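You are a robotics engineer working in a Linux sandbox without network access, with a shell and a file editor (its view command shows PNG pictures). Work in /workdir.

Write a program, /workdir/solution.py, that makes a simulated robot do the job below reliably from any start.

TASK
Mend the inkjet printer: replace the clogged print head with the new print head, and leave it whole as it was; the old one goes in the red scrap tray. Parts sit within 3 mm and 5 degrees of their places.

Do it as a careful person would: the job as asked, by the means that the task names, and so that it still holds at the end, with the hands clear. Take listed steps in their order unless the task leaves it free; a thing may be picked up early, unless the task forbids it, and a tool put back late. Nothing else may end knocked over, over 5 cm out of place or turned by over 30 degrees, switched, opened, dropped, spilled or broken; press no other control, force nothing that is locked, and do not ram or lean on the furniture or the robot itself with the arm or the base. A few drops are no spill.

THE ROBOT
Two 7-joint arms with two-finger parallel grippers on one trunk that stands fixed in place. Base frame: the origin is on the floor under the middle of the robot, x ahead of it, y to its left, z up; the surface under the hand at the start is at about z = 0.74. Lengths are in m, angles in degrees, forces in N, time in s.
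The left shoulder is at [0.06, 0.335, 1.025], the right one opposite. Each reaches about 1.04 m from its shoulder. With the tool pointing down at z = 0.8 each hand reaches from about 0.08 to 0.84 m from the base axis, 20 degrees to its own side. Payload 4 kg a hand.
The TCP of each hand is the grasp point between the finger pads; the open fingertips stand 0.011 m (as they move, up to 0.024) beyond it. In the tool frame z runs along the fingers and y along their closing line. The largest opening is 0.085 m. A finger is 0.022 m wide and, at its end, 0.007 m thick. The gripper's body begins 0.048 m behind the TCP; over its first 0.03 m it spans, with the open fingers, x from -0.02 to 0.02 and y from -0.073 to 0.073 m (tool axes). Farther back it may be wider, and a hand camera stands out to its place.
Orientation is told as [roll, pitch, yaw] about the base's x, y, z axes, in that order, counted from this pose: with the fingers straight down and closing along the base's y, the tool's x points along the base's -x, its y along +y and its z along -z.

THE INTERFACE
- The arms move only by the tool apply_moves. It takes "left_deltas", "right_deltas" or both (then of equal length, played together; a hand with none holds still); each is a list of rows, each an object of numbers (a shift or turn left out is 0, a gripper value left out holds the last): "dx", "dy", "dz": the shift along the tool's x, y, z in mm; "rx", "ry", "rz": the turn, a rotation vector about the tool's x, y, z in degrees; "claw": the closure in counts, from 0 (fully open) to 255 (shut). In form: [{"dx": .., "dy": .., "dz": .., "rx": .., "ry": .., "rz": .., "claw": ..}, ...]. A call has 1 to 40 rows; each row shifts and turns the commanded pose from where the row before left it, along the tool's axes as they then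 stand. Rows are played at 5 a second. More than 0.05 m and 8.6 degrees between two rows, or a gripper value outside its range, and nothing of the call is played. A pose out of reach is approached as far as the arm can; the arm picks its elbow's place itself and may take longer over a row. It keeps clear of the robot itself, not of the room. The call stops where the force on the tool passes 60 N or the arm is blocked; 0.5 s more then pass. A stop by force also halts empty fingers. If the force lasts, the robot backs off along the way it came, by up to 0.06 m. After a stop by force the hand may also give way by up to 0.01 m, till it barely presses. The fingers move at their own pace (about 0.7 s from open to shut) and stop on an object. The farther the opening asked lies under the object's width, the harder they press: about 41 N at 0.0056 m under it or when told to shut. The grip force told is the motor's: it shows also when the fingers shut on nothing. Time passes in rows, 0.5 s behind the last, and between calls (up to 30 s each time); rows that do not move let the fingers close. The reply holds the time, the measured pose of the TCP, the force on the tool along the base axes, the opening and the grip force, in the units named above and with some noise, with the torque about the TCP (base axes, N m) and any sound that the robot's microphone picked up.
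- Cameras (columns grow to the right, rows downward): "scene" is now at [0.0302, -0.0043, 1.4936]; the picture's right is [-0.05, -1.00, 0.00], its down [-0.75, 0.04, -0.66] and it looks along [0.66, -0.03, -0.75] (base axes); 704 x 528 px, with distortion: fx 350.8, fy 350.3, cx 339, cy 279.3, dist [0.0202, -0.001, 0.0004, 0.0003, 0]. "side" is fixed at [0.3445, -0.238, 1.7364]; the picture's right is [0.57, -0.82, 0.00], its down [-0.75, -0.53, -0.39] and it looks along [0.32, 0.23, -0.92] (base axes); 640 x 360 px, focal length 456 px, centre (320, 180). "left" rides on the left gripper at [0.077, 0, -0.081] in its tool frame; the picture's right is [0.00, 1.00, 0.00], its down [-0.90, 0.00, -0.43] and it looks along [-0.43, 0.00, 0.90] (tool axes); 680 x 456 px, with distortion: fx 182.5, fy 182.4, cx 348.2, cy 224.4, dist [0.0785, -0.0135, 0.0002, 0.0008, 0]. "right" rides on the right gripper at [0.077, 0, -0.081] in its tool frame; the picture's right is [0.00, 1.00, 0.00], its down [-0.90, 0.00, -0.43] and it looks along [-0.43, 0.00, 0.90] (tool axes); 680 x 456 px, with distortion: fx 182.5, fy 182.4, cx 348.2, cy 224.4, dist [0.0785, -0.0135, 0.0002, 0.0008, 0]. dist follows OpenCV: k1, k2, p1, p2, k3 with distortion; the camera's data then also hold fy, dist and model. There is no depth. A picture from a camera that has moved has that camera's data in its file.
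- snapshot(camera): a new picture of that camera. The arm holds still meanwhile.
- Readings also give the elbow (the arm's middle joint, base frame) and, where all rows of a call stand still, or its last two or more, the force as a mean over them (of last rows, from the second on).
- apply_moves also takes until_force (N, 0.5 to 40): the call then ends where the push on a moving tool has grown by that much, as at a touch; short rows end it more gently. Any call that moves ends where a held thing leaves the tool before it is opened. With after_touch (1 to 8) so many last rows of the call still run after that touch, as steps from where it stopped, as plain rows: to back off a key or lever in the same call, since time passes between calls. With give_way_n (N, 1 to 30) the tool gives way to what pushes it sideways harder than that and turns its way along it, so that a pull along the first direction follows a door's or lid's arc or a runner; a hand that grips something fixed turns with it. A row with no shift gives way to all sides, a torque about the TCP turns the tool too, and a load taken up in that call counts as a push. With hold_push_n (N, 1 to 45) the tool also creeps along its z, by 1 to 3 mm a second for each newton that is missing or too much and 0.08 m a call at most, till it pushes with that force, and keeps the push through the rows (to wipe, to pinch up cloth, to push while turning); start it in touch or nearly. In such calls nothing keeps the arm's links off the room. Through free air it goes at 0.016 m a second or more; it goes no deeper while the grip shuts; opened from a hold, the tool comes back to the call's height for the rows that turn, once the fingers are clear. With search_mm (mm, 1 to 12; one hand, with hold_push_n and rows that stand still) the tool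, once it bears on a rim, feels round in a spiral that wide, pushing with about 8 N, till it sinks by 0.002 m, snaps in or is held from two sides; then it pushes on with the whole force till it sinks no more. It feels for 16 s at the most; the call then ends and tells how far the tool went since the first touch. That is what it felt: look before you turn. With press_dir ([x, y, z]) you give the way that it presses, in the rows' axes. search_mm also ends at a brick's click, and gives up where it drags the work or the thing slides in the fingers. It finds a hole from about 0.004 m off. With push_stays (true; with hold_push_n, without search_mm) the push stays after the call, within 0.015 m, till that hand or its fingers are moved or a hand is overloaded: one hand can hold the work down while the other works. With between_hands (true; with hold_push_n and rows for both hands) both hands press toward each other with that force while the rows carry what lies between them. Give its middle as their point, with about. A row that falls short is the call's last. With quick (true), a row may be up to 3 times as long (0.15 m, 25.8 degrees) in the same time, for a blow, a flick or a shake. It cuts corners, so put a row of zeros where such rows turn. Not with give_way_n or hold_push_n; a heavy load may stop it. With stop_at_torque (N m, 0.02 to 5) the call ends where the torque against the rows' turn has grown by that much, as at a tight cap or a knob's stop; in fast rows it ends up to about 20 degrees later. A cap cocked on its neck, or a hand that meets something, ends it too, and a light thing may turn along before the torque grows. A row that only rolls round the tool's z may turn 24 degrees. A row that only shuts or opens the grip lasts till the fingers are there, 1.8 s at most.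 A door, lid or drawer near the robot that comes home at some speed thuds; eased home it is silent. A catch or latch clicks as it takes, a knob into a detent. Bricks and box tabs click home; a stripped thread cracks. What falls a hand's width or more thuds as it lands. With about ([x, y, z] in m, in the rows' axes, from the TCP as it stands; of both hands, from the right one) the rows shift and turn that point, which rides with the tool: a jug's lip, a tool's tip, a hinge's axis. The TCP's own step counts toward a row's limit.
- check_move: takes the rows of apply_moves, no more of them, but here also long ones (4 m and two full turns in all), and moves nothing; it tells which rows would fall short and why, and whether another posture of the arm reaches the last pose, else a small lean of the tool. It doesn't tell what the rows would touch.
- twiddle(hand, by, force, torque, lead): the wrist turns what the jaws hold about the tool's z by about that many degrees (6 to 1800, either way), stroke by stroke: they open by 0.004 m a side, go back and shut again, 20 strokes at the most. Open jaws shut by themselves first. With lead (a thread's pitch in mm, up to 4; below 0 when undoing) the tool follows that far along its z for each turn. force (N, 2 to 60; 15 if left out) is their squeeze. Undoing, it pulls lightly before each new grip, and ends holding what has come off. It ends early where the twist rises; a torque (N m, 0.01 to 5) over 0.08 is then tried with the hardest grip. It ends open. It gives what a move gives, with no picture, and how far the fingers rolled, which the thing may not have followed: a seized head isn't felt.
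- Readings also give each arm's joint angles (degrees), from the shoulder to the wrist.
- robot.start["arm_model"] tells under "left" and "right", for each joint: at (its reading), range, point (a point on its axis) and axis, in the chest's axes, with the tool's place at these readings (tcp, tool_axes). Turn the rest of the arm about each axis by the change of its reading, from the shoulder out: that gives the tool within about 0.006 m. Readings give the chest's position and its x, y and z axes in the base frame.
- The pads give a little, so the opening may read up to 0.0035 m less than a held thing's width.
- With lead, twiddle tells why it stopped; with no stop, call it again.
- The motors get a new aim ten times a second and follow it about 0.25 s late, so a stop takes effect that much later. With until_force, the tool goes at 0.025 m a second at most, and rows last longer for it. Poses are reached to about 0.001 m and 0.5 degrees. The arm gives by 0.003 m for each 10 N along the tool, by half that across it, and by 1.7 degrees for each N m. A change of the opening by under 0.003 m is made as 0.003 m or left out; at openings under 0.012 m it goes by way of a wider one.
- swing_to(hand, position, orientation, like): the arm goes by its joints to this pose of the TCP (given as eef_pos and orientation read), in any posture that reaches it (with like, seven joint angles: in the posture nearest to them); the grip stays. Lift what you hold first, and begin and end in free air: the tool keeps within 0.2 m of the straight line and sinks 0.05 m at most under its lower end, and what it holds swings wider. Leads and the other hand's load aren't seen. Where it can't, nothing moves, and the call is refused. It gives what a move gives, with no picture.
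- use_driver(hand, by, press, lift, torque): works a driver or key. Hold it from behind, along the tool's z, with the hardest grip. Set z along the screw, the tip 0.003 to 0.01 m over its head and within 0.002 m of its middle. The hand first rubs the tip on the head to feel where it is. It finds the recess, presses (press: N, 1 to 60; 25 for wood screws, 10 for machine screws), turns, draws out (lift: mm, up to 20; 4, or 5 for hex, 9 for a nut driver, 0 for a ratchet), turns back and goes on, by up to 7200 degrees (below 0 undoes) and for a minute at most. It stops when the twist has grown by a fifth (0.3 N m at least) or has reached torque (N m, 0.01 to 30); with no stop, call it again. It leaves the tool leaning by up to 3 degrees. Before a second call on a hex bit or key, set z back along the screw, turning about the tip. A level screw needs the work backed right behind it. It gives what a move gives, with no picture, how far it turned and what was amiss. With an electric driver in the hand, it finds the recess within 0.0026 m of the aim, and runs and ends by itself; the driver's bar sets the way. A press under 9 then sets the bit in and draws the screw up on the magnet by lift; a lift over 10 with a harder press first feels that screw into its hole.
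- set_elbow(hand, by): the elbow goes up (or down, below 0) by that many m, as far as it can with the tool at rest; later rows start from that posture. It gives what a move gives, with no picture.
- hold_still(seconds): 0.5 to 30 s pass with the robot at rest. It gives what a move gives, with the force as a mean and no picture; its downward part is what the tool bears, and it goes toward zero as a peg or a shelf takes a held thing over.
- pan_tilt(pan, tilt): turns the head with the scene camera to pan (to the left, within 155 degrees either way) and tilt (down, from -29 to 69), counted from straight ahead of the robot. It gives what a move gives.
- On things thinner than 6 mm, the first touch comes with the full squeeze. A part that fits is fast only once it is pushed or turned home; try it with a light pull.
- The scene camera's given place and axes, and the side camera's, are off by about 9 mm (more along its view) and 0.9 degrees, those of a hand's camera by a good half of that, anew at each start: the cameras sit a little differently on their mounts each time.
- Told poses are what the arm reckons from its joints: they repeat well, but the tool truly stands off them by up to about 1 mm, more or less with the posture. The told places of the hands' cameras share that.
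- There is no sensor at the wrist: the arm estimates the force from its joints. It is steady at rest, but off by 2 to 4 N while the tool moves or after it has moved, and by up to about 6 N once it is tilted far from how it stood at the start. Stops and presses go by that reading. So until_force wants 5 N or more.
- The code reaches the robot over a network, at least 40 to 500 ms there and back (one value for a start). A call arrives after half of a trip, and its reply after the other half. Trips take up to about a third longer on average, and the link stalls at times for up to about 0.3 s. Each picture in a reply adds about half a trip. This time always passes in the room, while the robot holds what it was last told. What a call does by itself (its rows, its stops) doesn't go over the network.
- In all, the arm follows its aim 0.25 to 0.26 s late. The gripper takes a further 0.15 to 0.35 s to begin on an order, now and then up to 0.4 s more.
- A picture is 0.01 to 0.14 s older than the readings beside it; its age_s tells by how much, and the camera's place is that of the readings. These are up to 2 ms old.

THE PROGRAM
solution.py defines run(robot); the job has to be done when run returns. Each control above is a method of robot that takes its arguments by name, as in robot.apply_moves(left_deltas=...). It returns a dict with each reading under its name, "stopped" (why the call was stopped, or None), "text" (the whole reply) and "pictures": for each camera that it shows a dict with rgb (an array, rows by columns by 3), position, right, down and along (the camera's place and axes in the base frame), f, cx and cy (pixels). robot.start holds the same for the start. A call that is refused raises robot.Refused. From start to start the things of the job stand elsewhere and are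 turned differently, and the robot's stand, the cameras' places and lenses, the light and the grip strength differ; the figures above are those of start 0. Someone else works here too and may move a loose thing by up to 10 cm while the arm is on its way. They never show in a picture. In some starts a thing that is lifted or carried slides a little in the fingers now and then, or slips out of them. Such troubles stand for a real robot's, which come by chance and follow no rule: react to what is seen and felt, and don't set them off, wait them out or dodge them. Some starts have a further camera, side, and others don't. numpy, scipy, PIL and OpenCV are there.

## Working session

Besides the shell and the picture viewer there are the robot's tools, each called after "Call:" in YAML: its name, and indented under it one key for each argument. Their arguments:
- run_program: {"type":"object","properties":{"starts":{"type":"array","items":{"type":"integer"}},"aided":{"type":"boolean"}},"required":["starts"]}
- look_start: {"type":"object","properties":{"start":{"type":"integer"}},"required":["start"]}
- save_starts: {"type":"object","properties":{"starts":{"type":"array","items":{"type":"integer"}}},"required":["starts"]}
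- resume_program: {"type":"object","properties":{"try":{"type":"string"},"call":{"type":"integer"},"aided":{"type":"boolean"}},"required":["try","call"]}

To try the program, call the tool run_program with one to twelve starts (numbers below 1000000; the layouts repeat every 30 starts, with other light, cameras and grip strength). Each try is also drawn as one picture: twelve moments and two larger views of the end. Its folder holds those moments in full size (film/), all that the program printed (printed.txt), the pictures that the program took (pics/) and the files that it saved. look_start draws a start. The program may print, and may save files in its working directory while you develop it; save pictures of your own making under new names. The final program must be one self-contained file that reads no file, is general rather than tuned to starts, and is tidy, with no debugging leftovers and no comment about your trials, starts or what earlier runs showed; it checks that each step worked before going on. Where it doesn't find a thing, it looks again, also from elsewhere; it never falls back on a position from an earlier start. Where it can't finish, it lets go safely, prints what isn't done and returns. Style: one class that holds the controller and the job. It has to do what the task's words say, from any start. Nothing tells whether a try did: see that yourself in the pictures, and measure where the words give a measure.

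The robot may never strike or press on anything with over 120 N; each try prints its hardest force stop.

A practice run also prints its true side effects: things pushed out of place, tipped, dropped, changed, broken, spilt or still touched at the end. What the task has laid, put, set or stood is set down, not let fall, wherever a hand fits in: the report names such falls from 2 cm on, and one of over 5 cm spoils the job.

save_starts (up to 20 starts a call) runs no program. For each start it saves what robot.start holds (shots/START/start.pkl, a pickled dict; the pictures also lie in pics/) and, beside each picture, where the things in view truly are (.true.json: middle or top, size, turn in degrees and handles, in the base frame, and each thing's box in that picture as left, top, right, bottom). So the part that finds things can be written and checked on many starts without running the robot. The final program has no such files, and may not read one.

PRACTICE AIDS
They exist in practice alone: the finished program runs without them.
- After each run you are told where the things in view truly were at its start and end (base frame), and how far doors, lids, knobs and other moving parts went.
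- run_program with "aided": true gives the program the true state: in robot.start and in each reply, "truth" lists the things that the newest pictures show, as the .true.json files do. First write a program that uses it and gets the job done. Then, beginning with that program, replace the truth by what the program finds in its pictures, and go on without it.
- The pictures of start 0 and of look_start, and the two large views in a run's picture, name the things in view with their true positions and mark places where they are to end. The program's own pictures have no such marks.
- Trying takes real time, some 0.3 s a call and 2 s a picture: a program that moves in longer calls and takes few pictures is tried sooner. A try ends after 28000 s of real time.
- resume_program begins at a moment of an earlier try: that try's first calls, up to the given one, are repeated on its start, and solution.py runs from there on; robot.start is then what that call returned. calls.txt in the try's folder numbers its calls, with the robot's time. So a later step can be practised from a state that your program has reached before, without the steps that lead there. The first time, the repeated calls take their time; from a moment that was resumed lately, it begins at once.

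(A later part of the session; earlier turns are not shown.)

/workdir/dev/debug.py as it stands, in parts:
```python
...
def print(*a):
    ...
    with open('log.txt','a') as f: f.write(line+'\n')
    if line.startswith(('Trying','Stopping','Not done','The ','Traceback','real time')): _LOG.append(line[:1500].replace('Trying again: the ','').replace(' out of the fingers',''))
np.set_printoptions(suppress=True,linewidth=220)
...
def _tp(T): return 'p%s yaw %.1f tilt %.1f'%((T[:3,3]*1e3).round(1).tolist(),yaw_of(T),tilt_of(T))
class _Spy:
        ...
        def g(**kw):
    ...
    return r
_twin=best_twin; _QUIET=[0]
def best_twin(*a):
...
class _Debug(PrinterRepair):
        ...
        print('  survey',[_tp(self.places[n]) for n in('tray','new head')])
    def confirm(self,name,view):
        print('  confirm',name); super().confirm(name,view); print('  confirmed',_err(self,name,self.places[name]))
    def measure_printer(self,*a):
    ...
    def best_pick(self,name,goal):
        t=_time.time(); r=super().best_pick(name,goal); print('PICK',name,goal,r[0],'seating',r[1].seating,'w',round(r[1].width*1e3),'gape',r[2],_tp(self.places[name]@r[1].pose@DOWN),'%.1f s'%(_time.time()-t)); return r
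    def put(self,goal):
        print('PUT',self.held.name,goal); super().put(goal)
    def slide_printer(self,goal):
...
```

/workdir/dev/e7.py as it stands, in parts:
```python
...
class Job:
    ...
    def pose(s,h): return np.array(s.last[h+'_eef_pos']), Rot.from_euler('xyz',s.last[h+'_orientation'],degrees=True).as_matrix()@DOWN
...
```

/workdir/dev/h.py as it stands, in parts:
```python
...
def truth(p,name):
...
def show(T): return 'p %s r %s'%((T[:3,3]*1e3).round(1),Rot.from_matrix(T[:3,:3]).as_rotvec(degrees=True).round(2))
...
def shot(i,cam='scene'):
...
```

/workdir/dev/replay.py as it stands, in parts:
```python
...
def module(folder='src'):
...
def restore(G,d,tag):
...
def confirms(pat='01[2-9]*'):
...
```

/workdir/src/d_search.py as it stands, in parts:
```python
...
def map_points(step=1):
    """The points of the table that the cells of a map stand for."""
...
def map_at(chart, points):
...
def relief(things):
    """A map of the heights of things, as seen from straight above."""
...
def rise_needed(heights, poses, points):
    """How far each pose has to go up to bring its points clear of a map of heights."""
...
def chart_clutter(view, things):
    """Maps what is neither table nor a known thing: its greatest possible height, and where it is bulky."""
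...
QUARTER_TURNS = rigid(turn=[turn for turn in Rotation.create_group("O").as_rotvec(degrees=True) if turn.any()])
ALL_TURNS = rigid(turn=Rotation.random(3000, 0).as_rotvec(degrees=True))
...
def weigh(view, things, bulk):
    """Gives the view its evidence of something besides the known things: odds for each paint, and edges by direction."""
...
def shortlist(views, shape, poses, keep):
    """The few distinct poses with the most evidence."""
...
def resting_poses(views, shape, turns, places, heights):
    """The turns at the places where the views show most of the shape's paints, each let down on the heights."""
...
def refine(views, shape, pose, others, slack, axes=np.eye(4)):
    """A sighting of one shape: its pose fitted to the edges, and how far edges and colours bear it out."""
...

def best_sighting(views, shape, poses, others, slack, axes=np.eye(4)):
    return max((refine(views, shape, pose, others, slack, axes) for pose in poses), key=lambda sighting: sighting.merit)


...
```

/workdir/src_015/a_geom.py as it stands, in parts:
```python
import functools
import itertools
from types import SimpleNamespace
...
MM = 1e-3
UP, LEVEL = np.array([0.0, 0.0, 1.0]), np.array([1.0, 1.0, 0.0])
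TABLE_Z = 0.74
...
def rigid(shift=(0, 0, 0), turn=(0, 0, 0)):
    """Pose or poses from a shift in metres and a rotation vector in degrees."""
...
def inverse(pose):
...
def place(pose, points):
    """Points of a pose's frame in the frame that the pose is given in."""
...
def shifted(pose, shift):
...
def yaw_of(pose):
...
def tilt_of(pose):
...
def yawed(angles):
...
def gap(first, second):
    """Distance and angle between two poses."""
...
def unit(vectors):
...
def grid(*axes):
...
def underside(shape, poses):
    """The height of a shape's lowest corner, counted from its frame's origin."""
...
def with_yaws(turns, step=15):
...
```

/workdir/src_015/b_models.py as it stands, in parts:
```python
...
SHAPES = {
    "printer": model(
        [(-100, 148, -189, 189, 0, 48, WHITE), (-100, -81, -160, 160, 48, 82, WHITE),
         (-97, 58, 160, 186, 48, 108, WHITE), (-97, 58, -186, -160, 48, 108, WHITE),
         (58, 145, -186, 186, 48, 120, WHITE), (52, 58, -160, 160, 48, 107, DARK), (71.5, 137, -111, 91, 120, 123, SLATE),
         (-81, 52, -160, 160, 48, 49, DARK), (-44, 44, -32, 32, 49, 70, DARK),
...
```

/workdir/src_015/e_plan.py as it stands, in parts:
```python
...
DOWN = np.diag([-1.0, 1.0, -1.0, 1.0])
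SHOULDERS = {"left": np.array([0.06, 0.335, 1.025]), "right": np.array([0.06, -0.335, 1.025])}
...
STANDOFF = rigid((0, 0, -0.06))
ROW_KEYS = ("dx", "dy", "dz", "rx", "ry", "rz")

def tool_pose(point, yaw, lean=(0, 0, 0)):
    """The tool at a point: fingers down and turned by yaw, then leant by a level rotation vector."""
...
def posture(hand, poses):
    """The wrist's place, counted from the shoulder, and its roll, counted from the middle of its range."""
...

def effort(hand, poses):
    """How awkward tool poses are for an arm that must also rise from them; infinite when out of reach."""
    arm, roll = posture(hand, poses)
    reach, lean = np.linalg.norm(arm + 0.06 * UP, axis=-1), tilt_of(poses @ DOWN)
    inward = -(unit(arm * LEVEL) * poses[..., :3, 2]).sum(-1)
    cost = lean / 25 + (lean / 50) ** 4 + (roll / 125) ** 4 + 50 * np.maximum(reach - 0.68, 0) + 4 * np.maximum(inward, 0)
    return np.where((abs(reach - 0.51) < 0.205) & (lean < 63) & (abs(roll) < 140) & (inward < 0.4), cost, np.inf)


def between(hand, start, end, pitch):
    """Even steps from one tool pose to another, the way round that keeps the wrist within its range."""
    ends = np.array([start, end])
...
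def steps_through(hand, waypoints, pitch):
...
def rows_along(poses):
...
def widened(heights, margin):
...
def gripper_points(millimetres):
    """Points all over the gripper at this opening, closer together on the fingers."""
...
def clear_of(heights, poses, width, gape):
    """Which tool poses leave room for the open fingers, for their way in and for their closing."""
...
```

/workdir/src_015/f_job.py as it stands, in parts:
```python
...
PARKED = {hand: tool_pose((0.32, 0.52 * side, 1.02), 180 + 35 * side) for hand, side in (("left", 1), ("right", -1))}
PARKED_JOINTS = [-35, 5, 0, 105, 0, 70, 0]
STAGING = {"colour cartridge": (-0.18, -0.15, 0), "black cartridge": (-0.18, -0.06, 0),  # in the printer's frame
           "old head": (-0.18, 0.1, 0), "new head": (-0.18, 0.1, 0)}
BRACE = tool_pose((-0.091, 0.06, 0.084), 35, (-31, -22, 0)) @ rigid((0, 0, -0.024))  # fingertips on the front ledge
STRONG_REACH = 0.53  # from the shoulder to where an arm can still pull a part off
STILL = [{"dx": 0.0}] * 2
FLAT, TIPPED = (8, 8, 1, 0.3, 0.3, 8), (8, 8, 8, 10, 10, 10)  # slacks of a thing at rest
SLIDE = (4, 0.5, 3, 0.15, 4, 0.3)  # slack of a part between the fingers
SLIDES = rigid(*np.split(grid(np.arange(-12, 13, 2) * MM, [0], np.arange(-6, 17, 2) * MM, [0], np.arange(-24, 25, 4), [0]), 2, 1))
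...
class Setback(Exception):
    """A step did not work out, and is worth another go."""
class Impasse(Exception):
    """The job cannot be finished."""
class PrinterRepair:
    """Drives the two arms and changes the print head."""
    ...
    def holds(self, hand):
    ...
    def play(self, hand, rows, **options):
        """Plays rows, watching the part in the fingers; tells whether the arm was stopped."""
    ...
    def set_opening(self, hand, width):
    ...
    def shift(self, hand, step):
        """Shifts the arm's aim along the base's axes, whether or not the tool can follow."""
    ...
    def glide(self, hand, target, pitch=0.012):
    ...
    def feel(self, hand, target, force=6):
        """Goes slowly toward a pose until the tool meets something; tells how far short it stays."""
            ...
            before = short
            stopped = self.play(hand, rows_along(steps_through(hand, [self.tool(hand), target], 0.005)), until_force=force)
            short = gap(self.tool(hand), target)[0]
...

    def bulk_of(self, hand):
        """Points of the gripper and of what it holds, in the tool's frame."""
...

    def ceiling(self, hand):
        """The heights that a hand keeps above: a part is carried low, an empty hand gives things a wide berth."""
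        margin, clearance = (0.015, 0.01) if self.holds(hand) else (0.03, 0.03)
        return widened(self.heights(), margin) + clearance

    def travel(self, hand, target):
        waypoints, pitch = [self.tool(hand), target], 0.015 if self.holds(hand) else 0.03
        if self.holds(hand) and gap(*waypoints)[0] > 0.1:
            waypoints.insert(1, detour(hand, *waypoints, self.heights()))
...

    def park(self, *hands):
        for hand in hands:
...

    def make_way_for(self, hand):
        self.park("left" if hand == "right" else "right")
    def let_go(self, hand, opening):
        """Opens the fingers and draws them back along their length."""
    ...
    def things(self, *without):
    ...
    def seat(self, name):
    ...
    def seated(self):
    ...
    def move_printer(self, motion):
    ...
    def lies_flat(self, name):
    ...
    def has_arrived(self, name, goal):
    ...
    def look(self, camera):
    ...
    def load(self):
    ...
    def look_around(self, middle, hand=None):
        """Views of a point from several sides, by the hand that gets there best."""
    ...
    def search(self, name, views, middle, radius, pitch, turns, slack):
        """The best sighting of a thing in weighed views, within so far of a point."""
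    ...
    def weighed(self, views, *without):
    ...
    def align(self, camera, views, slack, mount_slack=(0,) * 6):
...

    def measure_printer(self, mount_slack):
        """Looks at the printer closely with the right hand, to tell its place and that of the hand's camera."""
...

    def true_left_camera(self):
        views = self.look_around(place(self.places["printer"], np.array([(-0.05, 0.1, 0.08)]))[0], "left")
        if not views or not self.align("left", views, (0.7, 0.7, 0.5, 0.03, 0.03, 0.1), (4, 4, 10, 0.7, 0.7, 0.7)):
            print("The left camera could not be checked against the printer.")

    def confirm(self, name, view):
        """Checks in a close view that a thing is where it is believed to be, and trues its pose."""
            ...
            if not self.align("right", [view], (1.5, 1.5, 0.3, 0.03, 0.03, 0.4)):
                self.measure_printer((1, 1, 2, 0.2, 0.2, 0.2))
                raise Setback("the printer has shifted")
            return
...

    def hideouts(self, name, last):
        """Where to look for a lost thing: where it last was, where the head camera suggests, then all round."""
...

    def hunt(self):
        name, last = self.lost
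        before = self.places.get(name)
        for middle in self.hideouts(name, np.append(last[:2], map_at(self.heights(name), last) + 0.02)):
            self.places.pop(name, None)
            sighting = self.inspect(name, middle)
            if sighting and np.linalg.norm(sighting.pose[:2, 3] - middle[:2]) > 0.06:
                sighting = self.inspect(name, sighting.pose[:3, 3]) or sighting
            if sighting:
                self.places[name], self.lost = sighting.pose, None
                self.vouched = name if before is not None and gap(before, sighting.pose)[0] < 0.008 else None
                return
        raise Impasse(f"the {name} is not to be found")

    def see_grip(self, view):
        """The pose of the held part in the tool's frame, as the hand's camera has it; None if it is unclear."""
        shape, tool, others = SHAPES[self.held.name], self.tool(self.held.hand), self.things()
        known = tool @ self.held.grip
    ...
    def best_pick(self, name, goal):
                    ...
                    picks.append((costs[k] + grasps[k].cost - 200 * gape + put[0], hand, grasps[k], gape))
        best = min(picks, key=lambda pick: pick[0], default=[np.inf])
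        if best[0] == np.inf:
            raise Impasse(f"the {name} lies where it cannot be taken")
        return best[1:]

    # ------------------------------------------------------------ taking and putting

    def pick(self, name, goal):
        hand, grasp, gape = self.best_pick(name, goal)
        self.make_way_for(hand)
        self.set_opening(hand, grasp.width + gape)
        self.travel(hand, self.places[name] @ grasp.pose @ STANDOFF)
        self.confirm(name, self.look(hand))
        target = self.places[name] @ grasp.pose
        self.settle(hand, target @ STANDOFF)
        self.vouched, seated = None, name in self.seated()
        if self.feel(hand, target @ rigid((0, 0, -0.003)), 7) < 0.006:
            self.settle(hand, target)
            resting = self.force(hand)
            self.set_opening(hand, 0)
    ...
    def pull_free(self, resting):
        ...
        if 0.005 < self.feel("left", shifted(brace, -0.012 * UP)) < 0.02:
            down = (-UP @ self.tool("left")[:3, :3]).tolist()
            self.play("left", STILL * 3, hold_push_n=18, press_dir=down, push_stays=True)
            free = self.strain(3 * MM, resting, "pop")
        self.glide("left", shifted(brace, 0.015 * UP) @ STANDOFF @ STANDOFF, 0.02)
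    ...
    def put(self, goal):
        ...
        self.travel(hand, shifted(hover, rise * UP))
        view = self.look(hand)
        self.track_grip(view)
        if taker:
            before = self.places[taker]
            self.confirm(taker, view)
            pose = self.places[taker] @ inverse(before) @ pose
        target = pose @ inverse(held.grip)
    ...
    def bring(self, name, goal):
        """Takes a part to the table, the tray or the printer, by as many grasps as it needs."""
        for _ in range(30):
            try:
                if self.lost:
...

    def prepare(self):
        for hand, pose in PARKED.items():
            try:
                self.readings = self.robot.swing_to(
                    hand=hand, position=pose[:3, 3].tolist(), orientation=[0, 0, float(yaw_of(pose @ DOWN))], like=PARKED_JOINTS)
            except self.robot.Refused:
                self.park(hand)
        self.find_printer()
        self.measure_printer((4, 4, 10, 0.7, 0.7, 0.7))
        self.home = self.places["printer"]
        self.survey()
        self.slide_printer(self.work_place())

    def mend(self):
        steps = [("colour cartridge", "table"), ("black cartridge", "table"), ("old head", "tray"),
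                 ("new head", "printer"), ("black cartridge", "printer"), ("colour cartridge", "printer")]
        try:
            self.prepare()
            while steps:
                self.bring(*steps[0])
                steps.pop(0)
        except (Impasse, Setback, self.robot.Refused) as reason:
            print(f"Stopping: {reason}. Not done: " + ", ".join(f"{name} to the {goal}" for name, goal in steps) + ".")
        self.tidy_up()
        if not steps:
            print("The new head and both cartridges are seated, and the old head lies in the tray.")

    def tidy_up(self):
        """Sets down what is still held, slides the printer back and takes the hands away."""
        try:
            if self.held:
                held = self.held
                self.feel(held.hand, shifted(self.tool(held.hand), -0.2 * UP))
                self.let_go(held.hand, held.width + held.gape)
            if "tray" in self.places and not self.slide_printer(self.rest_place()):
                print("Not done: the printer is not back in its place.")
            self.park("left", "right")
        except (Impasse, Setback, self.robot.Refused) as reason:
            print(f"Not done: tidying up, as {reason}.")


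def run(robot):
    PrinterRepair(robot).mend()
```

```bash
cd /workdir; nproc; free -g | head -2; cat > dev/t20.py <<'E'
from replay import *
G=module(); g=types.SimpleNamespace(**G)
out={}
for d,tag,n in list(confirms('01[45]*'))[int(sys.argv[1])::int(sys.argv[2])]:
    job,p,v=restore(G,d,tag)
    if n in('printer','tray') or n in job.seated() or not job.lies_flat(n): continue
    sh=g.SHAPES[n]; oth=job.things(n)+job.load(); g.weigh(v,oth,job.bulk); r=g.refine([v],sh,job.places[n],oth,g.FLAT)
    tw=r.pose@g.QUARTER_TURNS; tw=tw[(abs(tw[:,None,2,:3]-sh.rests[None,:,2,:3]).max(2)<.25).any(1)]; tw[:,2,3]+=g.underside(sh,r.pose)-g.underside(sh,tw)
    W=[g.refine([v],sh,P,oth,g.FLAT) for P in g.shortlist([v],sh,tw,7)]; W=[w for w in W if g.gap(w.pose,r.pose)[1]>30]
    m=[r.merit-k*r.amiss-max(w.merit-k*w.amiss for w in W) for k in (0,15,30)]
    out.setdefault(n,[]).append(m+[r.amiss])
    if min(m)<.3: print(d[-12:],tag,n,'e %.2f c %.2f o %.2f amiss %.3f'%(r.edges,r.colours,r.odds,r.amiss),np.round(m,2),'tilt %.0f'%g.tilt_of(r.pose))
for n,o in out.items(): print(n,len(o),np.percentile(o,[0,10,50,90],axis=0).T.round(3).tolist())
E
export OMP_NUM_THREADS=1; for k in 0 1; do python3 dev/t20.py $k 2 > /tmp/o$k & done; wait; cat /tmp/o0 /tmp/o1
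```

```text
2
               total        used        free      shared  buff/cache   available
Mem:               3           0           3           0           0           3
/015_start16 068_left black cartridge e 0.90 c 0.86 o 0.39 amiss 0.010 [0.29 1.25 1.68] tilt 0
/015_start16 086_right colour cartridge e 0.92 c 0.71 o 0.25 amiss 0.000 [0.01 0.01 0.01] tilt 90
/015_start17 029_left new head e 0.24 c 0.38 o -0.13 amiss 0.069 [-0.28 -0.5  -1.13] tilt 0
/015_start20 032_right black cartridge e 0.80 c 0.69 o 0.55 amiss 0.000 [-0.05 -0.05 -0.05] tilt 90
s/015_start3 030_left black cartridge e 0.62 c 0.78 o 0.17 amiss 0.015 [-0.63 -0.24 -0.1 ] tilt 180
old head 17 [[1.151, 1.28, 1.883, 2.089], [1.201, 1.465, 2.997, 3.267], [1.173, 1.682, 3.826, 4.44], [0.011, 0.013, 0.017, 0.029]]
new head 23 [[-0.282, 1.114, 1.551, 2.047], [-0.495, 1.543, 2.366, 2.592], [-1.127, 1.96, 2.987, 3.46], [0.007, 0.01, 0.016, 0.027]]
black cartridge 24 [[-0.63, 0.379, 0.693, 0.777], [-0.238, 1.232, 1.51, 1.646], [-0.099, 1.677, 2.039, 2.336], [0.0, 0.005, 0.011, 0.016]]
colour cartridge 17 [[0.01, 0.769, 1.318, 1.436], [0.01, 1.485, 1.949, 2.242], [0.009, 1.91, 2.562, 2.958], [0.0, 0.009, 0.022, 0.035]]
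/015_start13 049_right black cartridge e 0.93 c 0.71 o 0.62 amiss 0.000 [-0.05 -0.05 -0.05] tilt 90
/015_start20 029_right black cartridge e 0.84 c 0.84 o 0.82 amiss 0.002 [-0.04  0.    0.  ] tilt 90
/015_start20 033_left black cartridge e 0.71 c 0.53 o 0.62 amiss 0.021 [-0.16 -0.47 -0.78] tilt 90
s/015_start3 029_right black cartridge e 0.49 c 0.54 o 0.36 amiss 0.048 [-0.88 -1.58 -2.29] tilt 90
colour cartridge 19 [[0.449, 1.077, 1.287, 1.457], [0.791, 1.606, 1.901, 2.352], [1.133, 2.048, 2.476, 3.02], [0.006, 0.012, 0.023, 0.028]]
black cartridge 22 [[-0.877, -0.051, 0.645, 0.759], [-1.579, -0.045, 1.447, 1.658], [-2.295, -0.045, 1.915, 2.317], [0.0, 0.003, 0.013, 0.023]]
new head 25 [[0.906, 1.181, 1.47, 1.946], [1.381, 1.608, 2.089, 2.703], [1.281, 1.83, 2.646, 3.471], [0.008, 0.01, 0.016, 0.025]]
old head 14 [[1.192, 1.421, 1.923, 2.099], [1.583, 2.399, 3.053, 3.43], [1.974, 3.196, 4.144, 4.681], [0.012, 0.014, 0.022, 0.031]]
```

```bash
cd /workdir; python3 - <<'E'
def edit(p,*pairs):
    s=open(p).read()
    for a,b in pairs:
        if isinstance(a,tuple):
            i=s.index(a[0]); j=s.index(a[1],i) if a[1] else len(s); s=s[:i]+b+s[j:]
        else:
            assert s.count(a)==1,(s.count(a),a); s=s.replace(a,b)
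    open(p,'w').write(s)
open('dev/ed.py','w').write('''def edit(p,*pairs):
    s=open(p).read()
    for a,b in pairs:
        if isinstance(a,tuple):
            assert s.count(a[0])==1,(s.count(a[0]),a)
            i=s.index(a[0]); j=s.index(a[1],i+1) if a[1] else len(s); s=s[:i]+b+s[j:]
        else:
            assert s.count(a)==1,(s.count(a),a); s=s.replace(a,b)
    open(p,'w').write(s)
''')
edit('src/d_search.py',(('def best_sighting',None),'''def best_sighting(views, shape, poses, others, slack):
    return max((refine(views, shape, pose, others, slack) for pose in poses), key=lambda sighting: sighting.merit)


def best_way_round(views, shape, sighting, turns, others, slack):
    """The sighting, or a clearly better one that fills about the same room but lies another way up or round."""
    twins = sighting.pose @ QUARTER_TURNS
    twins = twins[(abs(twins[:, None, 2, :3] - turns[None, :, 2, :3]).max(2) < 0.25).any(1)]
    twins[:, 2, 3] += underside(shape, sighting.pose) - underside(shape, twins)
    rivals = [refine(views, shape, twin, others, slack) for twin in shortlist(views, shape, twins, 7)]
    return max([sighting] + [rival for rival in rivals if rival.merit > sighting.merit - 0.7],
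               key=lambda rival: rival.merit - 25 * rival.amiss + 0.25 * (rival is sighting))


def recognise(views, shape, turns, places, heights, others, slack):
    """The best sighting of a shape that lies in one of the turns near one of the places."""
    poses = shortlist(views, shape, resting_poses(views, shape, turns, places, heights), 8)
    return best_way_round(views, shape, best_sighting(views, shape, poses, others, slack), turns, others, slack)
'''))
edit('src/e_plan.py',(('def effort(','def between'),'''def effort(hand, poses):
    """How awkward tool poses are for an arm that must also withdraw from them; infinite when out of reach."""
    arm, roll = posture(hand, poses)
    reach = np.maximum(np.linalg.norm(arm + 0.06 * UP, axis=-1), np.linalg.norm(arm - 0.06 * poses[..., :3, 2], axis=-1))
    lean, inward = tilt_of(poses @ DOWN), -(unit(arm * LEVEL) * poses[..., :3, 2]).sum(-1)
    cost = lean / 25 + (lean / 50) ** 4 + (roll / 125) ** 4 + 50 * np.maximum(reach - 0.68, 0) + 4 * np.maximum(inward, 0)
    roomy = (np.linalg.norm(arm, axis=-1) > 0.3) & (arm[..., 0] > 0.17)
    return np.where(roomy & (reach < 0.71) & (lean < 63) & (abs(roll) < 140) & (inward < 0.4), cost, np.inf)


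'''))
E
cat > dev/t24.py <<'E'
from replay import *
G=module(); g=types.SimpleNamespace(**G)
D=[o for f in glob.glob('/workdir/runs/016*/reach.pkl') for o in load(f)[0]]
ok=[o for o in D if g.effort(o[0],o[1])<np.inf]; bad=[o for o in ok if 'fall short' in o[2]]; print(len(D),len(ok),len(bad))
for h,T,t in bad:
    arm,roll=g.posture(h,T); print(h,arm.round(2),'%.3f %.3f'%(np.linalg.norm(arm+.06*g.UP),np.linalg.norm(arm-.06*T[:3,2])),'eff %.1f'%g.effort(h,T),t[20:130])
E
python3 dev/t24.py
```

```text
4200 3656 1
right [ 0.2   0.32 -0.03] 0.379 0.350 eff 3.8 l short: row 16, 17, 18 (row 16: the arm would meet the robot's body; short by 0.011 m and 0.0 degrees; anothe
```

```bash
cd /workdir; python3 - <<'E'
import sys; sys.path.insert(0,'dev')
from ed import edit
edit('src/f_job.py',
("@ rigid((0, 0, -0.024))  # fingertips on the front ledge","@ TIPS  # fingertips on the front ledge"),
("steps_through(hand, [self.tool(hand), target], 0.005)), until_force=force)","steps_through(hand, [self.tool(hand), target], 0.003)), until_force=force)"),
(("    def ceiling(","    def travel("),'''    def ceiling(self, hand):
        """The heights that a hand keeps above: a part is carried low, an empty hand gives things a wide berth."""
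        if not self.holds(hand):
            return widened(self.heights(), 0.03) + 0.03
        heights = widened(self.heights(), 0.015)
        return heights + np.where(heights > TABLE_Z + MM, 0.022, 0.013)

'''),
(("    def park(","    def make_way_for"),'''    def swing_home(self, hand):
        position, yaw = PARKED[hand][:3, 3].tolist(), float(yaw_of(PARKED[hand] @ DOWN))
        self.readings = self.robot.swing_to(hand=hand, position=position, orientation=[0, 0, yaw], like=PARKED_JOINTS)

    def park(self, *hands):
        for hand in hands:
            if gap(self.tool(hand), PARKED[hand])[0] > 0.03:
                try:
                    self.travel(hand, PARKED[hand])
                except Setback:
                    self.shift(hand, max(PARKED[hand][2, 3] - self.tool(hand)[2, 3], 0) * UP)
                    if self.tool(hand)[2, 3] < self.places["printer"][2, 3] + 0.2:
                        raise
                    self.swing_home(hand)

'''),
(("    def measure_printer(","    def true_left_camera"),'''    def spot_printer(self):
        """The printer's pose as the head camera has it."""
        shape, places = SHAPES["printer"], grid(np.arange(0.3, 1, 0.015), np.arange(-0.6, 0.6, 0.015))
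        self.park("left", "right")
        for pan in (0, 25, -25):
            self.readings = self.robot.pan_tilt(pan=pan, tilt=50)
            views = self.weighed([self.look("scene")], *self.places)
            poses = resting_poses(views, shape, yawed(np.arange(-20, 21, 5)), places, relief([]))
            sighting = best_sighting(views, shape, shortlist(views, shape, poses, 3), [], FLAT)
            if sighting.sure:
                return rigid((*sighting.pose[:2, 3], TABLE_Z), yaw_of(sighting.pose) * UP)
        raise Impasse("the printer is not to be seen")

    def measure_printer(self, mount_slack):
        """Looks at the printer closely with the right hand, to tell its place and that of the hand's camera."""
        for height in (0.1, 0.14, 0.18):
            views = self.look_around(self.places["printer"][:3, 3] + height * UP, "right")
            if views and self.align("right", views, (20, 20, 0.5, 0.03, 0.03, 3), mount_slack):
                return
            self.move_printer(self.spot_printer() @ inverse(self.places["printer"]))
        raise Impasse("the printer cannot be made out")

    def survey(self):
        """Finds the tray and the new head, and charts what else is on the table."""
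        self.park("left", "right")
        view, printer = self.look("scene"), self.places["printer"][:3, 3]
        self.align("scene", [view], (0,) * 6, (8, 8, 15, 0.9, 0.9, 0.9))
        for name in ("tray", "new head"):
            sighting = self.search(name, self.weighed([view], name), printer, 0.55, 0.008, with_yaws(np.eye(4)), FLAT)
            self.places[name] = sighting.pose
            self.clutter, self.bulk = chart_clutter(view, self.things())

'''),
(("    def confirm(","    def hideouts"),'''    def confirm(self, name, views):
        """Checks in close views that a thing is where it is believed to be, and trues its pose."""
        shape, pose, others = SHAPES[name], self.places[name], self.things(name) + self.load()
        if name == "printer" or name in self.seated():
            if not self.align("right", views, (1.5, 1.5, 0.3, 0.03, 0.03, 0.4)):
                self.measure_printer(TRUED_MOUNT)
                raise Setback("the printer has shifted")
            return
        for view in views:
            weigh(view, others, self.bulk)
        steps = grid(*[np.arange(-12, 13, 3) * MM] * 2, [0], [0], [0], np.arange(-15, 16, 5))
        poses = shifted(rigid(steps[:, :3], steps[:, 3:]) @ shifted(pose, -pose[:3, 3]), pose[:3, 3])
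        slack = FLAT if self.lies_flat(name) else (2, 2, 1, 2, 2, 2)
        sighting = best_sighting(views, shape, [pose, *shortlist(views, shape, poses, 2)], others, slack)
        if slack == FLAT and name != "tray":
            twin = best_way_round(views, shape, sighting, shape.rests, others, FLAT)
            if twin.sure and twin is not sighting:
                self.places[name] = twin.pose
                views = views + self.weighed(self.look_around(twin.pose[:3, 3]), name)
                twin = refine(views, shape, twin.pose, others, FLAT)
                self.places[name] = best_way_round(views, shape, twin, shape.rests, others, FLAT).pose
                raise Setback(f"the {name} lies another way round")
        if sighting.sure:
            self.places[name] = sighting.pose
        elif self.vouched != name:
            self.lost = name, pose[:3, 3]
            raise Setback(f"the {name} is not where it was")

    def inspect(self, name, middle):
        """Sightings of a thing, lying in any way, in fresh views of a place."""
        views, shape = self.weighed(self.look_around(middle)), SHAPES[name]
        if not views:
            return []
        if name == "tray":
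            return [self.search(name, views, middle, 0.14, 0.006, with_yaws(np.eye(4)), FLAT)]
        tipped = self.search(name, views, middle, 0.14, 0.006, ALL_TURNS, TIPPED)
        tipped.merit -= 0.06
        return [self.search(name, views, middle, 0.14, 0.006, with_yaws(shape.rests), FLAT), tipped,
                refine(views, shape, self.seat(name), self.things(), (1, 1, 1.5, 1, 1, 1))]

'''),
(("    def hunt(","    def see_grip"),'''    def hunt(self):
        """Looks for the lost thing; what might be it is looked at again from nearer by."""
        name, last = self.lost
        before = self.places.get(name)
        for middle in self.hideouts(name, np.append(last[:2], map_at(self.heights(name), last) + 0.02)):
            self.places.pop(name, None)
            best = likeliest(self.inspect(name, middle))
            if best and best.merit > 1.6 and (not best.sure or np.linalg.norm(best.pose[:2, 3] - middle[:2]) > 0.06):
                best = likeliest([again for again in self.inspect(name, best.pose[:3, 3]) if again.sure] or [best])
            if best and best.sure:
                self.places[name], self.lost = best.pose, None
                self.vouched = name if before is not None and gap(before, best.pose)[0] < 0.008 else None
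                self.clutter[(np.linalg.norm((map_points() - best.pose[:3, 3]) * LEVEL, axis=-1) < 0.1) & ~self.bulk] = TABLE_Z
                return
        raise Impasse(f"the {name} is not to be found")

'''),
('''        best = min(picks, key=lambda pick: pick[0], default=[np.inf])
        if best[0] == np.inf:
            raise Impasse(f"the {name} lies where it cannot be taken")
        return best[1:]
''','''        best = min(picks, key=lambda pick: pick[0], default=[np.inf])
        return best[1:] if best[0] < np.inf else None

    def best_rake(self, name):
        """The hand, its pose on a part's top and the stroke that take the part toward more room."""
        shape, pose, heights = SHAPES[name], self.places[name], self.heights(name)
        skin, ways = place(pose, shape.skin), 0.035 * yawed(np.arange(0, 360, 15))[:, :3, 0]
        room = cv2.distanceTransform(np.uint8(heights < skin[:, 2].min() + 0.008), cv2.DIST_L2, 3)
        way = ways[np.sqrt(map_at(room, skin + 0.6 * ways[:, None])).mean(1).argmax()]
        turns = grid(np.arange(0, 360, 30), *[np.arange(-30, 31, 15)] * 2, [0])
        poses = tool_pose(pose[:3, 3] - 0.35 * way, turns[:, 0], turns[:, 1:]) @ TIPS
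        poses[:, 2, 3] += rise_needed(relief([(shape, pose)]), poses, gripper_points(0))
        clear = clear_of(heights, poses, 0, 0) & clear_of(heights, shifted(poses, way), 0, 0)
        costs = {hand: np.where(clear, self.cost(hand, poses), np.inf) for hand in SHOULDERS}
        hand = min(costs, key=lambda hand: costs[hand].min())
        if costs[hand].min() == np.inf:
            raise Impasse(f"the {name} lies where it cannot be taken")
        return hand, poses[costs[hand].argmin()], way
'''),
('''    def pick(self, name, goal):
        hand, grasp, gape = self.best_pick(name, goal)
''','''    def rake(self, name):
        """Draws a part out of a tight spot, with the shut fingertips pressed on its top."""
        hand, start, way = self.best_rake(name)
        self.make_way_for(hand)
        self.set_opening(hand, 0)
        self.travel(hand, start @ STANDOFF)
        self.lost = name, self.places[name][:3, 3]
        if self.feel(hand, start @ rigid((0, 0, 0.01))) < 0.02:
            tool = self.tool(hand)
            self.bear_down(hand, STILL + rows_along(steps_through(hand, [tool, shifted(tool, way)], 0.003)), 10)
        self.glide(hand, self.tool(hand) @ STANDOFF)

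    def pick(self, name, goal):
        choice = self.best_pick(name, goal)
        if not choice:
            self.rake(name)
            raise Setback(f"the {name} lay too tight for the fingers")
        hand, grasp, gape = choice
'''),
("        self.confirm(name, self.look(hand))\n","        self.confirm(name, [self.look(hand)])\n"),
('''            down = (-UP @ self.tool("left")[:3, :3]).tolist()
            self.play("left", STILL * 3, hold_push_n=18, press_dir=down, push_stays=True)
''','''            self.bear_down("left", STILL * 3, 18, push_stays=True)
'''),
('''    def bulk_of(self''','''    def bear_down(self, hand, rows, force, **options):
        self.play(hand, rows, hold_push_n=force, press_dir=(-UP @ self.tool(hand)[:3, :3]).tolist(), **options)

    def bulk_of(self'''),
("            self.confirm(taker, view)\n            pose =","            self.confirm(taker, [view])\n            pose ="),
('''        view = self.look(hand)
        self.confirm(name, view)
        if taker == "tray":
            self.confirm(taker, view)
''','''        self.confirm(name, [self.look(hand)])
'''),
("        for _ in range(30):\n","        for _ in range(40):\n"),
("self.measure_printer((1, 1, 2, 0.2, 0.2, 0.2))\n        return","self.measure_printer(TRUED_MOUNT)\n        return"),
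("        if not views or not self.align(\"left\", views, (0.7, 0.7, 0.5, 0.03, 0.03, 0.1), (4, 4, 10, 0.7, 0.7, 0.7)):","        if not views or not self.align(\"left\", views, (0.7, 0.7, 0.5, 0.03, 0.03, 0.1), RAW_MOUNT):"),
("SLIDE = (4,","RAW_MOUNT, TRUED_MOUNT = (4, 4, 10, 0.7, 0.7, 0.7), (1, 1, 2, 0.2, 0.2, 0.2)  # slacks of a hand's camera\nSLIDE = (4,"),
(("    def prepare(","def run("),'''    def prepare(self):
        """Finds the things, and draws the printer within the arm's strong reach."""
        for hand in PARKED:
            with contextlib.suppress(self.robot.Refused):
                self.swing_home(hand)
        self.places["printer"] = self.spot_printer()
        self.places.update({name: self.seat(name) for name in ("old head", "black cartridge", "colour cartridge")})
        self.measure_printer(RAW_MOUNT)
        self.home = self.places["printer"]
        self.survey()
        self.true_left_camera()
        self.slide_printer(self.work_place())
        self.survey()

    def review(self):
        """Makes sure that the old head still lies in the tray."""
        with contextlib.suppress(Setback):
            views = self.look_around(self.places["tray"][:3, 3])
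            for name in ("tray", "old head") if views else ():
                self.confirm(name, views)
        self.bring("old head", "tray")

    def tidy_up(self):
        """Sets down what is still held, slides the printer back and takes the hands away."""
        for _ in range(3):
            try:
                if self.held:
                    held = self.held
                    self.feel(held.hand, shifted(self.tool(held.hand), -0.2 * UP))
                    self.let_go(held.hand, held.width + held.gape)
                if "tray" in self.places and not self.slide_printer(self.rest_place()):
                    print("Not done: the printer is not back in its place.")
                self.park("left", "right")
                return
            except Exception as reason:
                print(f"Tidying up was held up: {reason}.")
        print("Not done: tidying up.")

    def mend(self):
        steps = [("colour cartridge", "table"), ("black cartridge", "table"), ("old head", "tray"),
                 ("new head", "printer"), ("black cartridge", "printer"), ("colour cartridge", "printer")]
        try:
            self.prepare()
            while steps:
                self.bring(*steps[0])
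                steps.pop(0)
            self.review()
            print("The new head and both cartridges are seated, and the old head lies in the tray.")
        except Exception as reason:
            left = ", ".join(f"{name} to the {goal}" for name, goal in steps) or "the last check of the tray"
            print(f"Stopping: {reason}. Not done: {left}.")
        self.tidy_up()


'''))
edit('src/f_job.py',('''if self.tool(hand)[2, 3] < self.places["printer"][2, 3] + 0.2:''','''if self.tool(hand)[2, 3] < TABLE_Z + 0.2:'''))
edit('src/a_geom.py',("import functools\n","import contextlib\nimport functools\n"))
edit('src/e_plan.py',("ROW_KEYS =","TIPS = rigid((0, 0, -0.024))  # from the shut fingers' tips to the grasp point\nROW_KEYS ="))
edit('src/d_search.py',("def best_way_round",'''def likeliest(sightings):
    return max(sightings, key=lambda sighting: (sighting.sure, sighting.merit), default=None)


def best_way_round'''))
edit('dev/debug.py',
(("_twin=best_twin","def best_sighting"),'''_twin=best_way_round; _QUIET=[0]
def best_way_round(*a):
    r=_twin(*a)
    if r is not a[2]: print('    twin merit %.2f amiss %.3f vs %.2f %.3f'%(r.merit,r.amiss,a[2].merit,a[2].amiss),'SURE' if r.sure else 'unsure',_tp(r.pose))
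    return r
'''),
("    def confirm(self,name,view):\n        print('  confirm',name); super().confirm(name,view)","    def rake(self,name):\n        print('RAKE',name); super().rake(name)\n    def confirm(self,name,view):\n        print('  confirm',name); super().confirm(name,view)"),
("r=super().best_pick(name,goal); print(","r=super().best_pick(name,goal)\n        if r: print("),
("'%.1f s'%(_time.time()-t)); return r\n    def put","'%.1f s'%(_time.time()-t))\n        return r\n    def put"),
("    if line.startswith(('Trying','Stopping',","    if line.startswith(('Stopping','Tidying')):\n        with open('log.txt','a') as f: f.write(_tb.format_exc())\n    if line.startswith(('Trying','Stopping','Tidying',"))
E
dev/build.sh debug drops; python3 - <<'E'
import sys; sys.path.insert(0,'/workdir/dev')
from replay import *
G=module(); g=types.SimpleNamespace(**G)
job,p,v=restore(G,'/workdir/runs/015_start2','019_right')
n='colour cartridge'; sh=g.SHAPES[n]
job.places[n]=g.rigid((0.5398,-0.3822,0.804),(0,0,-6))@g.rigid(turn=(90,0,0))
t=time.time(); print(job.best_pick(n,'table')); r=job.best_rake(n); print(r[0],show(r[1]@g.DOWN),r[2],time.time()-t)
print(g.best_way_round(job.weighed([v]),sh,g.refine([v],sh,g.rigid((.54,-.38,.8),(30,30,0)),[],g.FLAT),sh.rests,[],g.FLAT).merit)
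E
```

```text
1548 solution.py
None
right p [ 533.7 -392.8  843.1] r [  0.   0. 180.] [0.0175     0.03031089 0.        ] 0.6438746452331543
0.14223946842515967
```

```bash
cd /workdir; cat > dev/t25.py <<'E'
"""geometric simulation of the pick / put / rake logic"""
from replay import *
G=module(); g=types.SimpleNamespace(**G); rng=np.random.default_rng(int(sys.argv[2]))
def setup(i):
    p=shot(i); job=g.PrinterRepair(types.SimpleNamespace(start=p['rep'])); job.places['printer']=job.home=truth(p,'printer')
    for n in('tray','new head'): job.places[n]=truth(p,n)
    for n in('old head','black cartridge','colour cartridge'): job.places[n]=job.seat(n)
    X=g.map_points(); job.bulk=X[...,0]<job.home[0,3]-0.40
    job.move_printer(job.work_place()@g.inverse(job.home)); return job
def bring(job,n,goal):
    log=[]
    for k in range(12):
        if job.has_arrived(n,goal): return log
        c=job.best_pick(n,goal)
        if not c:
            try: h,s,w=job.best_rake(n)
            except g.Impasse: return log+['IMPASSE']
            job.places[n]=g.shifted(job.places[n],0.5*w); log.append('rake'); continue
        h,gr,gape=c; job.places.pop(n); cost,pose,taker=job.best_put(n,goal,h,g.inverse(gr.pose),gr.width,job.destinations(n,goal))
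        job.places[n]=pose; log.append(h[0]+(taker or 'table')[:2]+'%.0f'%g.tilt_of(pose))
        if taker=='printer': job.latched.add(n)
    return log+['LOOP']
STEPS=[("colour cartridge","table"),("black cartridge","table"),("old head","tray"),("new head","printer"),("black cartridge","printer"),("colour cartridge","printer")]
if sys.argv[1]=='nominal':
    for i in range(int(sys.argv[2]),30,2):
        job=setup(i); print(i,[bring(job,*s) for s in STEPS],flush=True)
else:
    t0=time.time()
    while time.time()-t0<float(sys.argv[3]):
        i=rng.integers(30); job=setup(i); k=rng.integers(6); P=job.places['printer']
        for j,(n,goal) in enumerate(STEPS[:k]):
            if goal=='table': job.places[n]=P@g.rigid(np.add(g.STAGING[n],(0,0,0.0255)))
            elif goal=='tray': job.places[n]=job.places['tray']@g.rigid((0,0,0.0285))
            else: job.places[n]=job.seat(n); job.latched.add(n)
        n,goal=STEPS[k]; sh=g.SHAPES[n]; job.places.pop(n); H=job.heights()
        for rep in range(4):
            while True:
                T=g.yawed(rng.uniform(0,360) if rng.random()<.6 else 90*rng.integers(4)+rng.normal()*4)@sh.rests[rng.integers(len(sh.rests))]
                loc=(rng.uniform(-.08,.04),rng.uniform(-.16,.16),0) if sys.argv[1]=='bay' else (rng.uniform(-.27,.25),rng.uniform(-.3,.45),0)
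                T[:3,3]=g.place(P,np.array([loc]))[0]; hs=g.map_at(H,g.place(T,np.vstack([sh.skin,sh.corners])))
                if np.ptp(hs)<.002 and hs.max()<.8 and (sys.argv[1]=='bay' or hs.max()<.75) and T[0,3]>job.home[0,3]-.37 and (loc[0]<-.1 or loc[1]>.19 or sys.argv[1]=='bay' or loc[0]<0): break
            T[2,3]=hs.max()-g.underside(sh,T); job.places[n]=T; job.latched.discard(n)
            r=bring(job,n,goal); print(i,n,goal,np.round(loc[:2],3),'top',T[:3,2].round(1),len(r),r,flush=True)
E
export OMP_NUM_THREADS=1; for k in 0 1; do timeout 550 python3 dev/t25.py nominal $k > /tmp/o$k & done; wait; cat /tmp/o0 /tmp/o1
```

```text
0 [['rta0'], ['rta0'], ['rtr0'], ['lta0', 'rpr0'], ['rpr0'], ['rpr0']]
2 [['rta0'], ['rta0'], ['rtr0'], ['lta0', 'rpr0'], ['rpr0'], ['rpr0']]
4 [['rta0'], ['rta0'], ['rtr0'], ['lta0', 'rpr0'], ['rpr0'], ['rpr0']]
1 [['rta0'], ['rta0'], ['rtr0'], ['lta0', 'rpr0'], ['rpr0'], ['rpr0']]
3 [['rta0'], ['rta0'], ['rtr0'], ['lta0', 'rpr0'], ['rpr0'], ['rpr0']]
5 [['rta0'], ['rta0'], ['rta0', 'ltr0'], ['lta0', 'rpr0'], ['rpr0'], ['rpr0']]
7 [['rta0'], ['rta0'], ['rta0', 'ltr0'], ['lta0', 'rpr0'], ['rpr0'], ['rpr0']]
9 [['rta0'], ['rta0'], ['rtr0'], ['lta0', 'rpr0'], ['rpr0'], ['rpr0']]
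11 [['rta0'], ['rta0'], ['rta0', 'ltr0'], ['lta0', 'rpr0'], ['rpr0'], ['rpr0']]
13 [['rta0'], ['rta0'], ['rta0', 'ltr0'], ['lta0', 'rpr0'], ['rpr0'], ['rpr0']]
15 [['rta0'], ['rta0'], ['rtr0'], ['lta0', 'rpr0'], ['rpr0'], ['rpr0']]
17 [['rta0'], ['rta0'], ['rtr0'], ['lta0', 'rpr0'], ['rpr0'], ['rpr0']]
19 [['rta0'], ['rta0'], ['rta0', 'ltr0'], ['lta0', 'rpr0'], ['rpr0'], ['rpr0']]
21 [['rta0'], ['rta0'], ['rta0', 'ltr0'], ['lta0', 'rpr0'], ['rpr0'], ['rpr0']]
23 [['rta0'], ['rta0'], ['rta0', 'ltr0'], ['lta0', 'rpr0'], ['rpr0'], ['rpr0']]
25 [['rta0'], ['rta0'], ['rta0', 'ltr0'], ['lta0', 'rpr0'], ['rpr0'], ['rpr0']]
27 [['rta0'], ['rta0'], ['rta0', 'ltr0'], ['lta0', 'rpr0'], ['rpr0'], ['rpr0']]Traceback (most recent call last):
  File "/workdir/dev/t25.py", line 26, in <module>
    job=setup(i); print(i,[bring(job,*s) for s in STEPS],flush=True)
  File "/workdir/dev/t25.py", line 7, in setup
    for n in('old head','black cartridge','colour cartridge'): job.places[n]=job.seat(n)
                                                                             ~~~~~~~~^^^
  File "<string>", line 911, in seat
ValueError: matmul: Input operand 0 does not have enough dimensions (has 0, gufunc core with signature (n?,k),(k,m?)->(n?,m?) requires 1)
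Traceback (most recent call last):
  File "/workdir/dev/t25.py", line 26, in <module>
    job=setup(i); print(i,[bring(job,*s) for s in STEPS],flush=True)
                           ~~~~~^^^^^^^^
  File "/workdir/dev/t25.py", line 19, in bring
    h,gr,gape=c; job.places.pop(n); cost,pose,taker=job.best_put(n,goal,h,g.inverse(gr.pose),gr.width,job.destinations(n,goal))
                                                                                                      ~~~~~~~~~~~~~~~~^^^^^^^^
  File "<string>", line 1115, in destinations
  File "<string>", line 908, in heights
  File "<string>", line 410, in relief
  File "<string>", line 43, in place
TypeError: 'NoneType' object is not subscriptable
```

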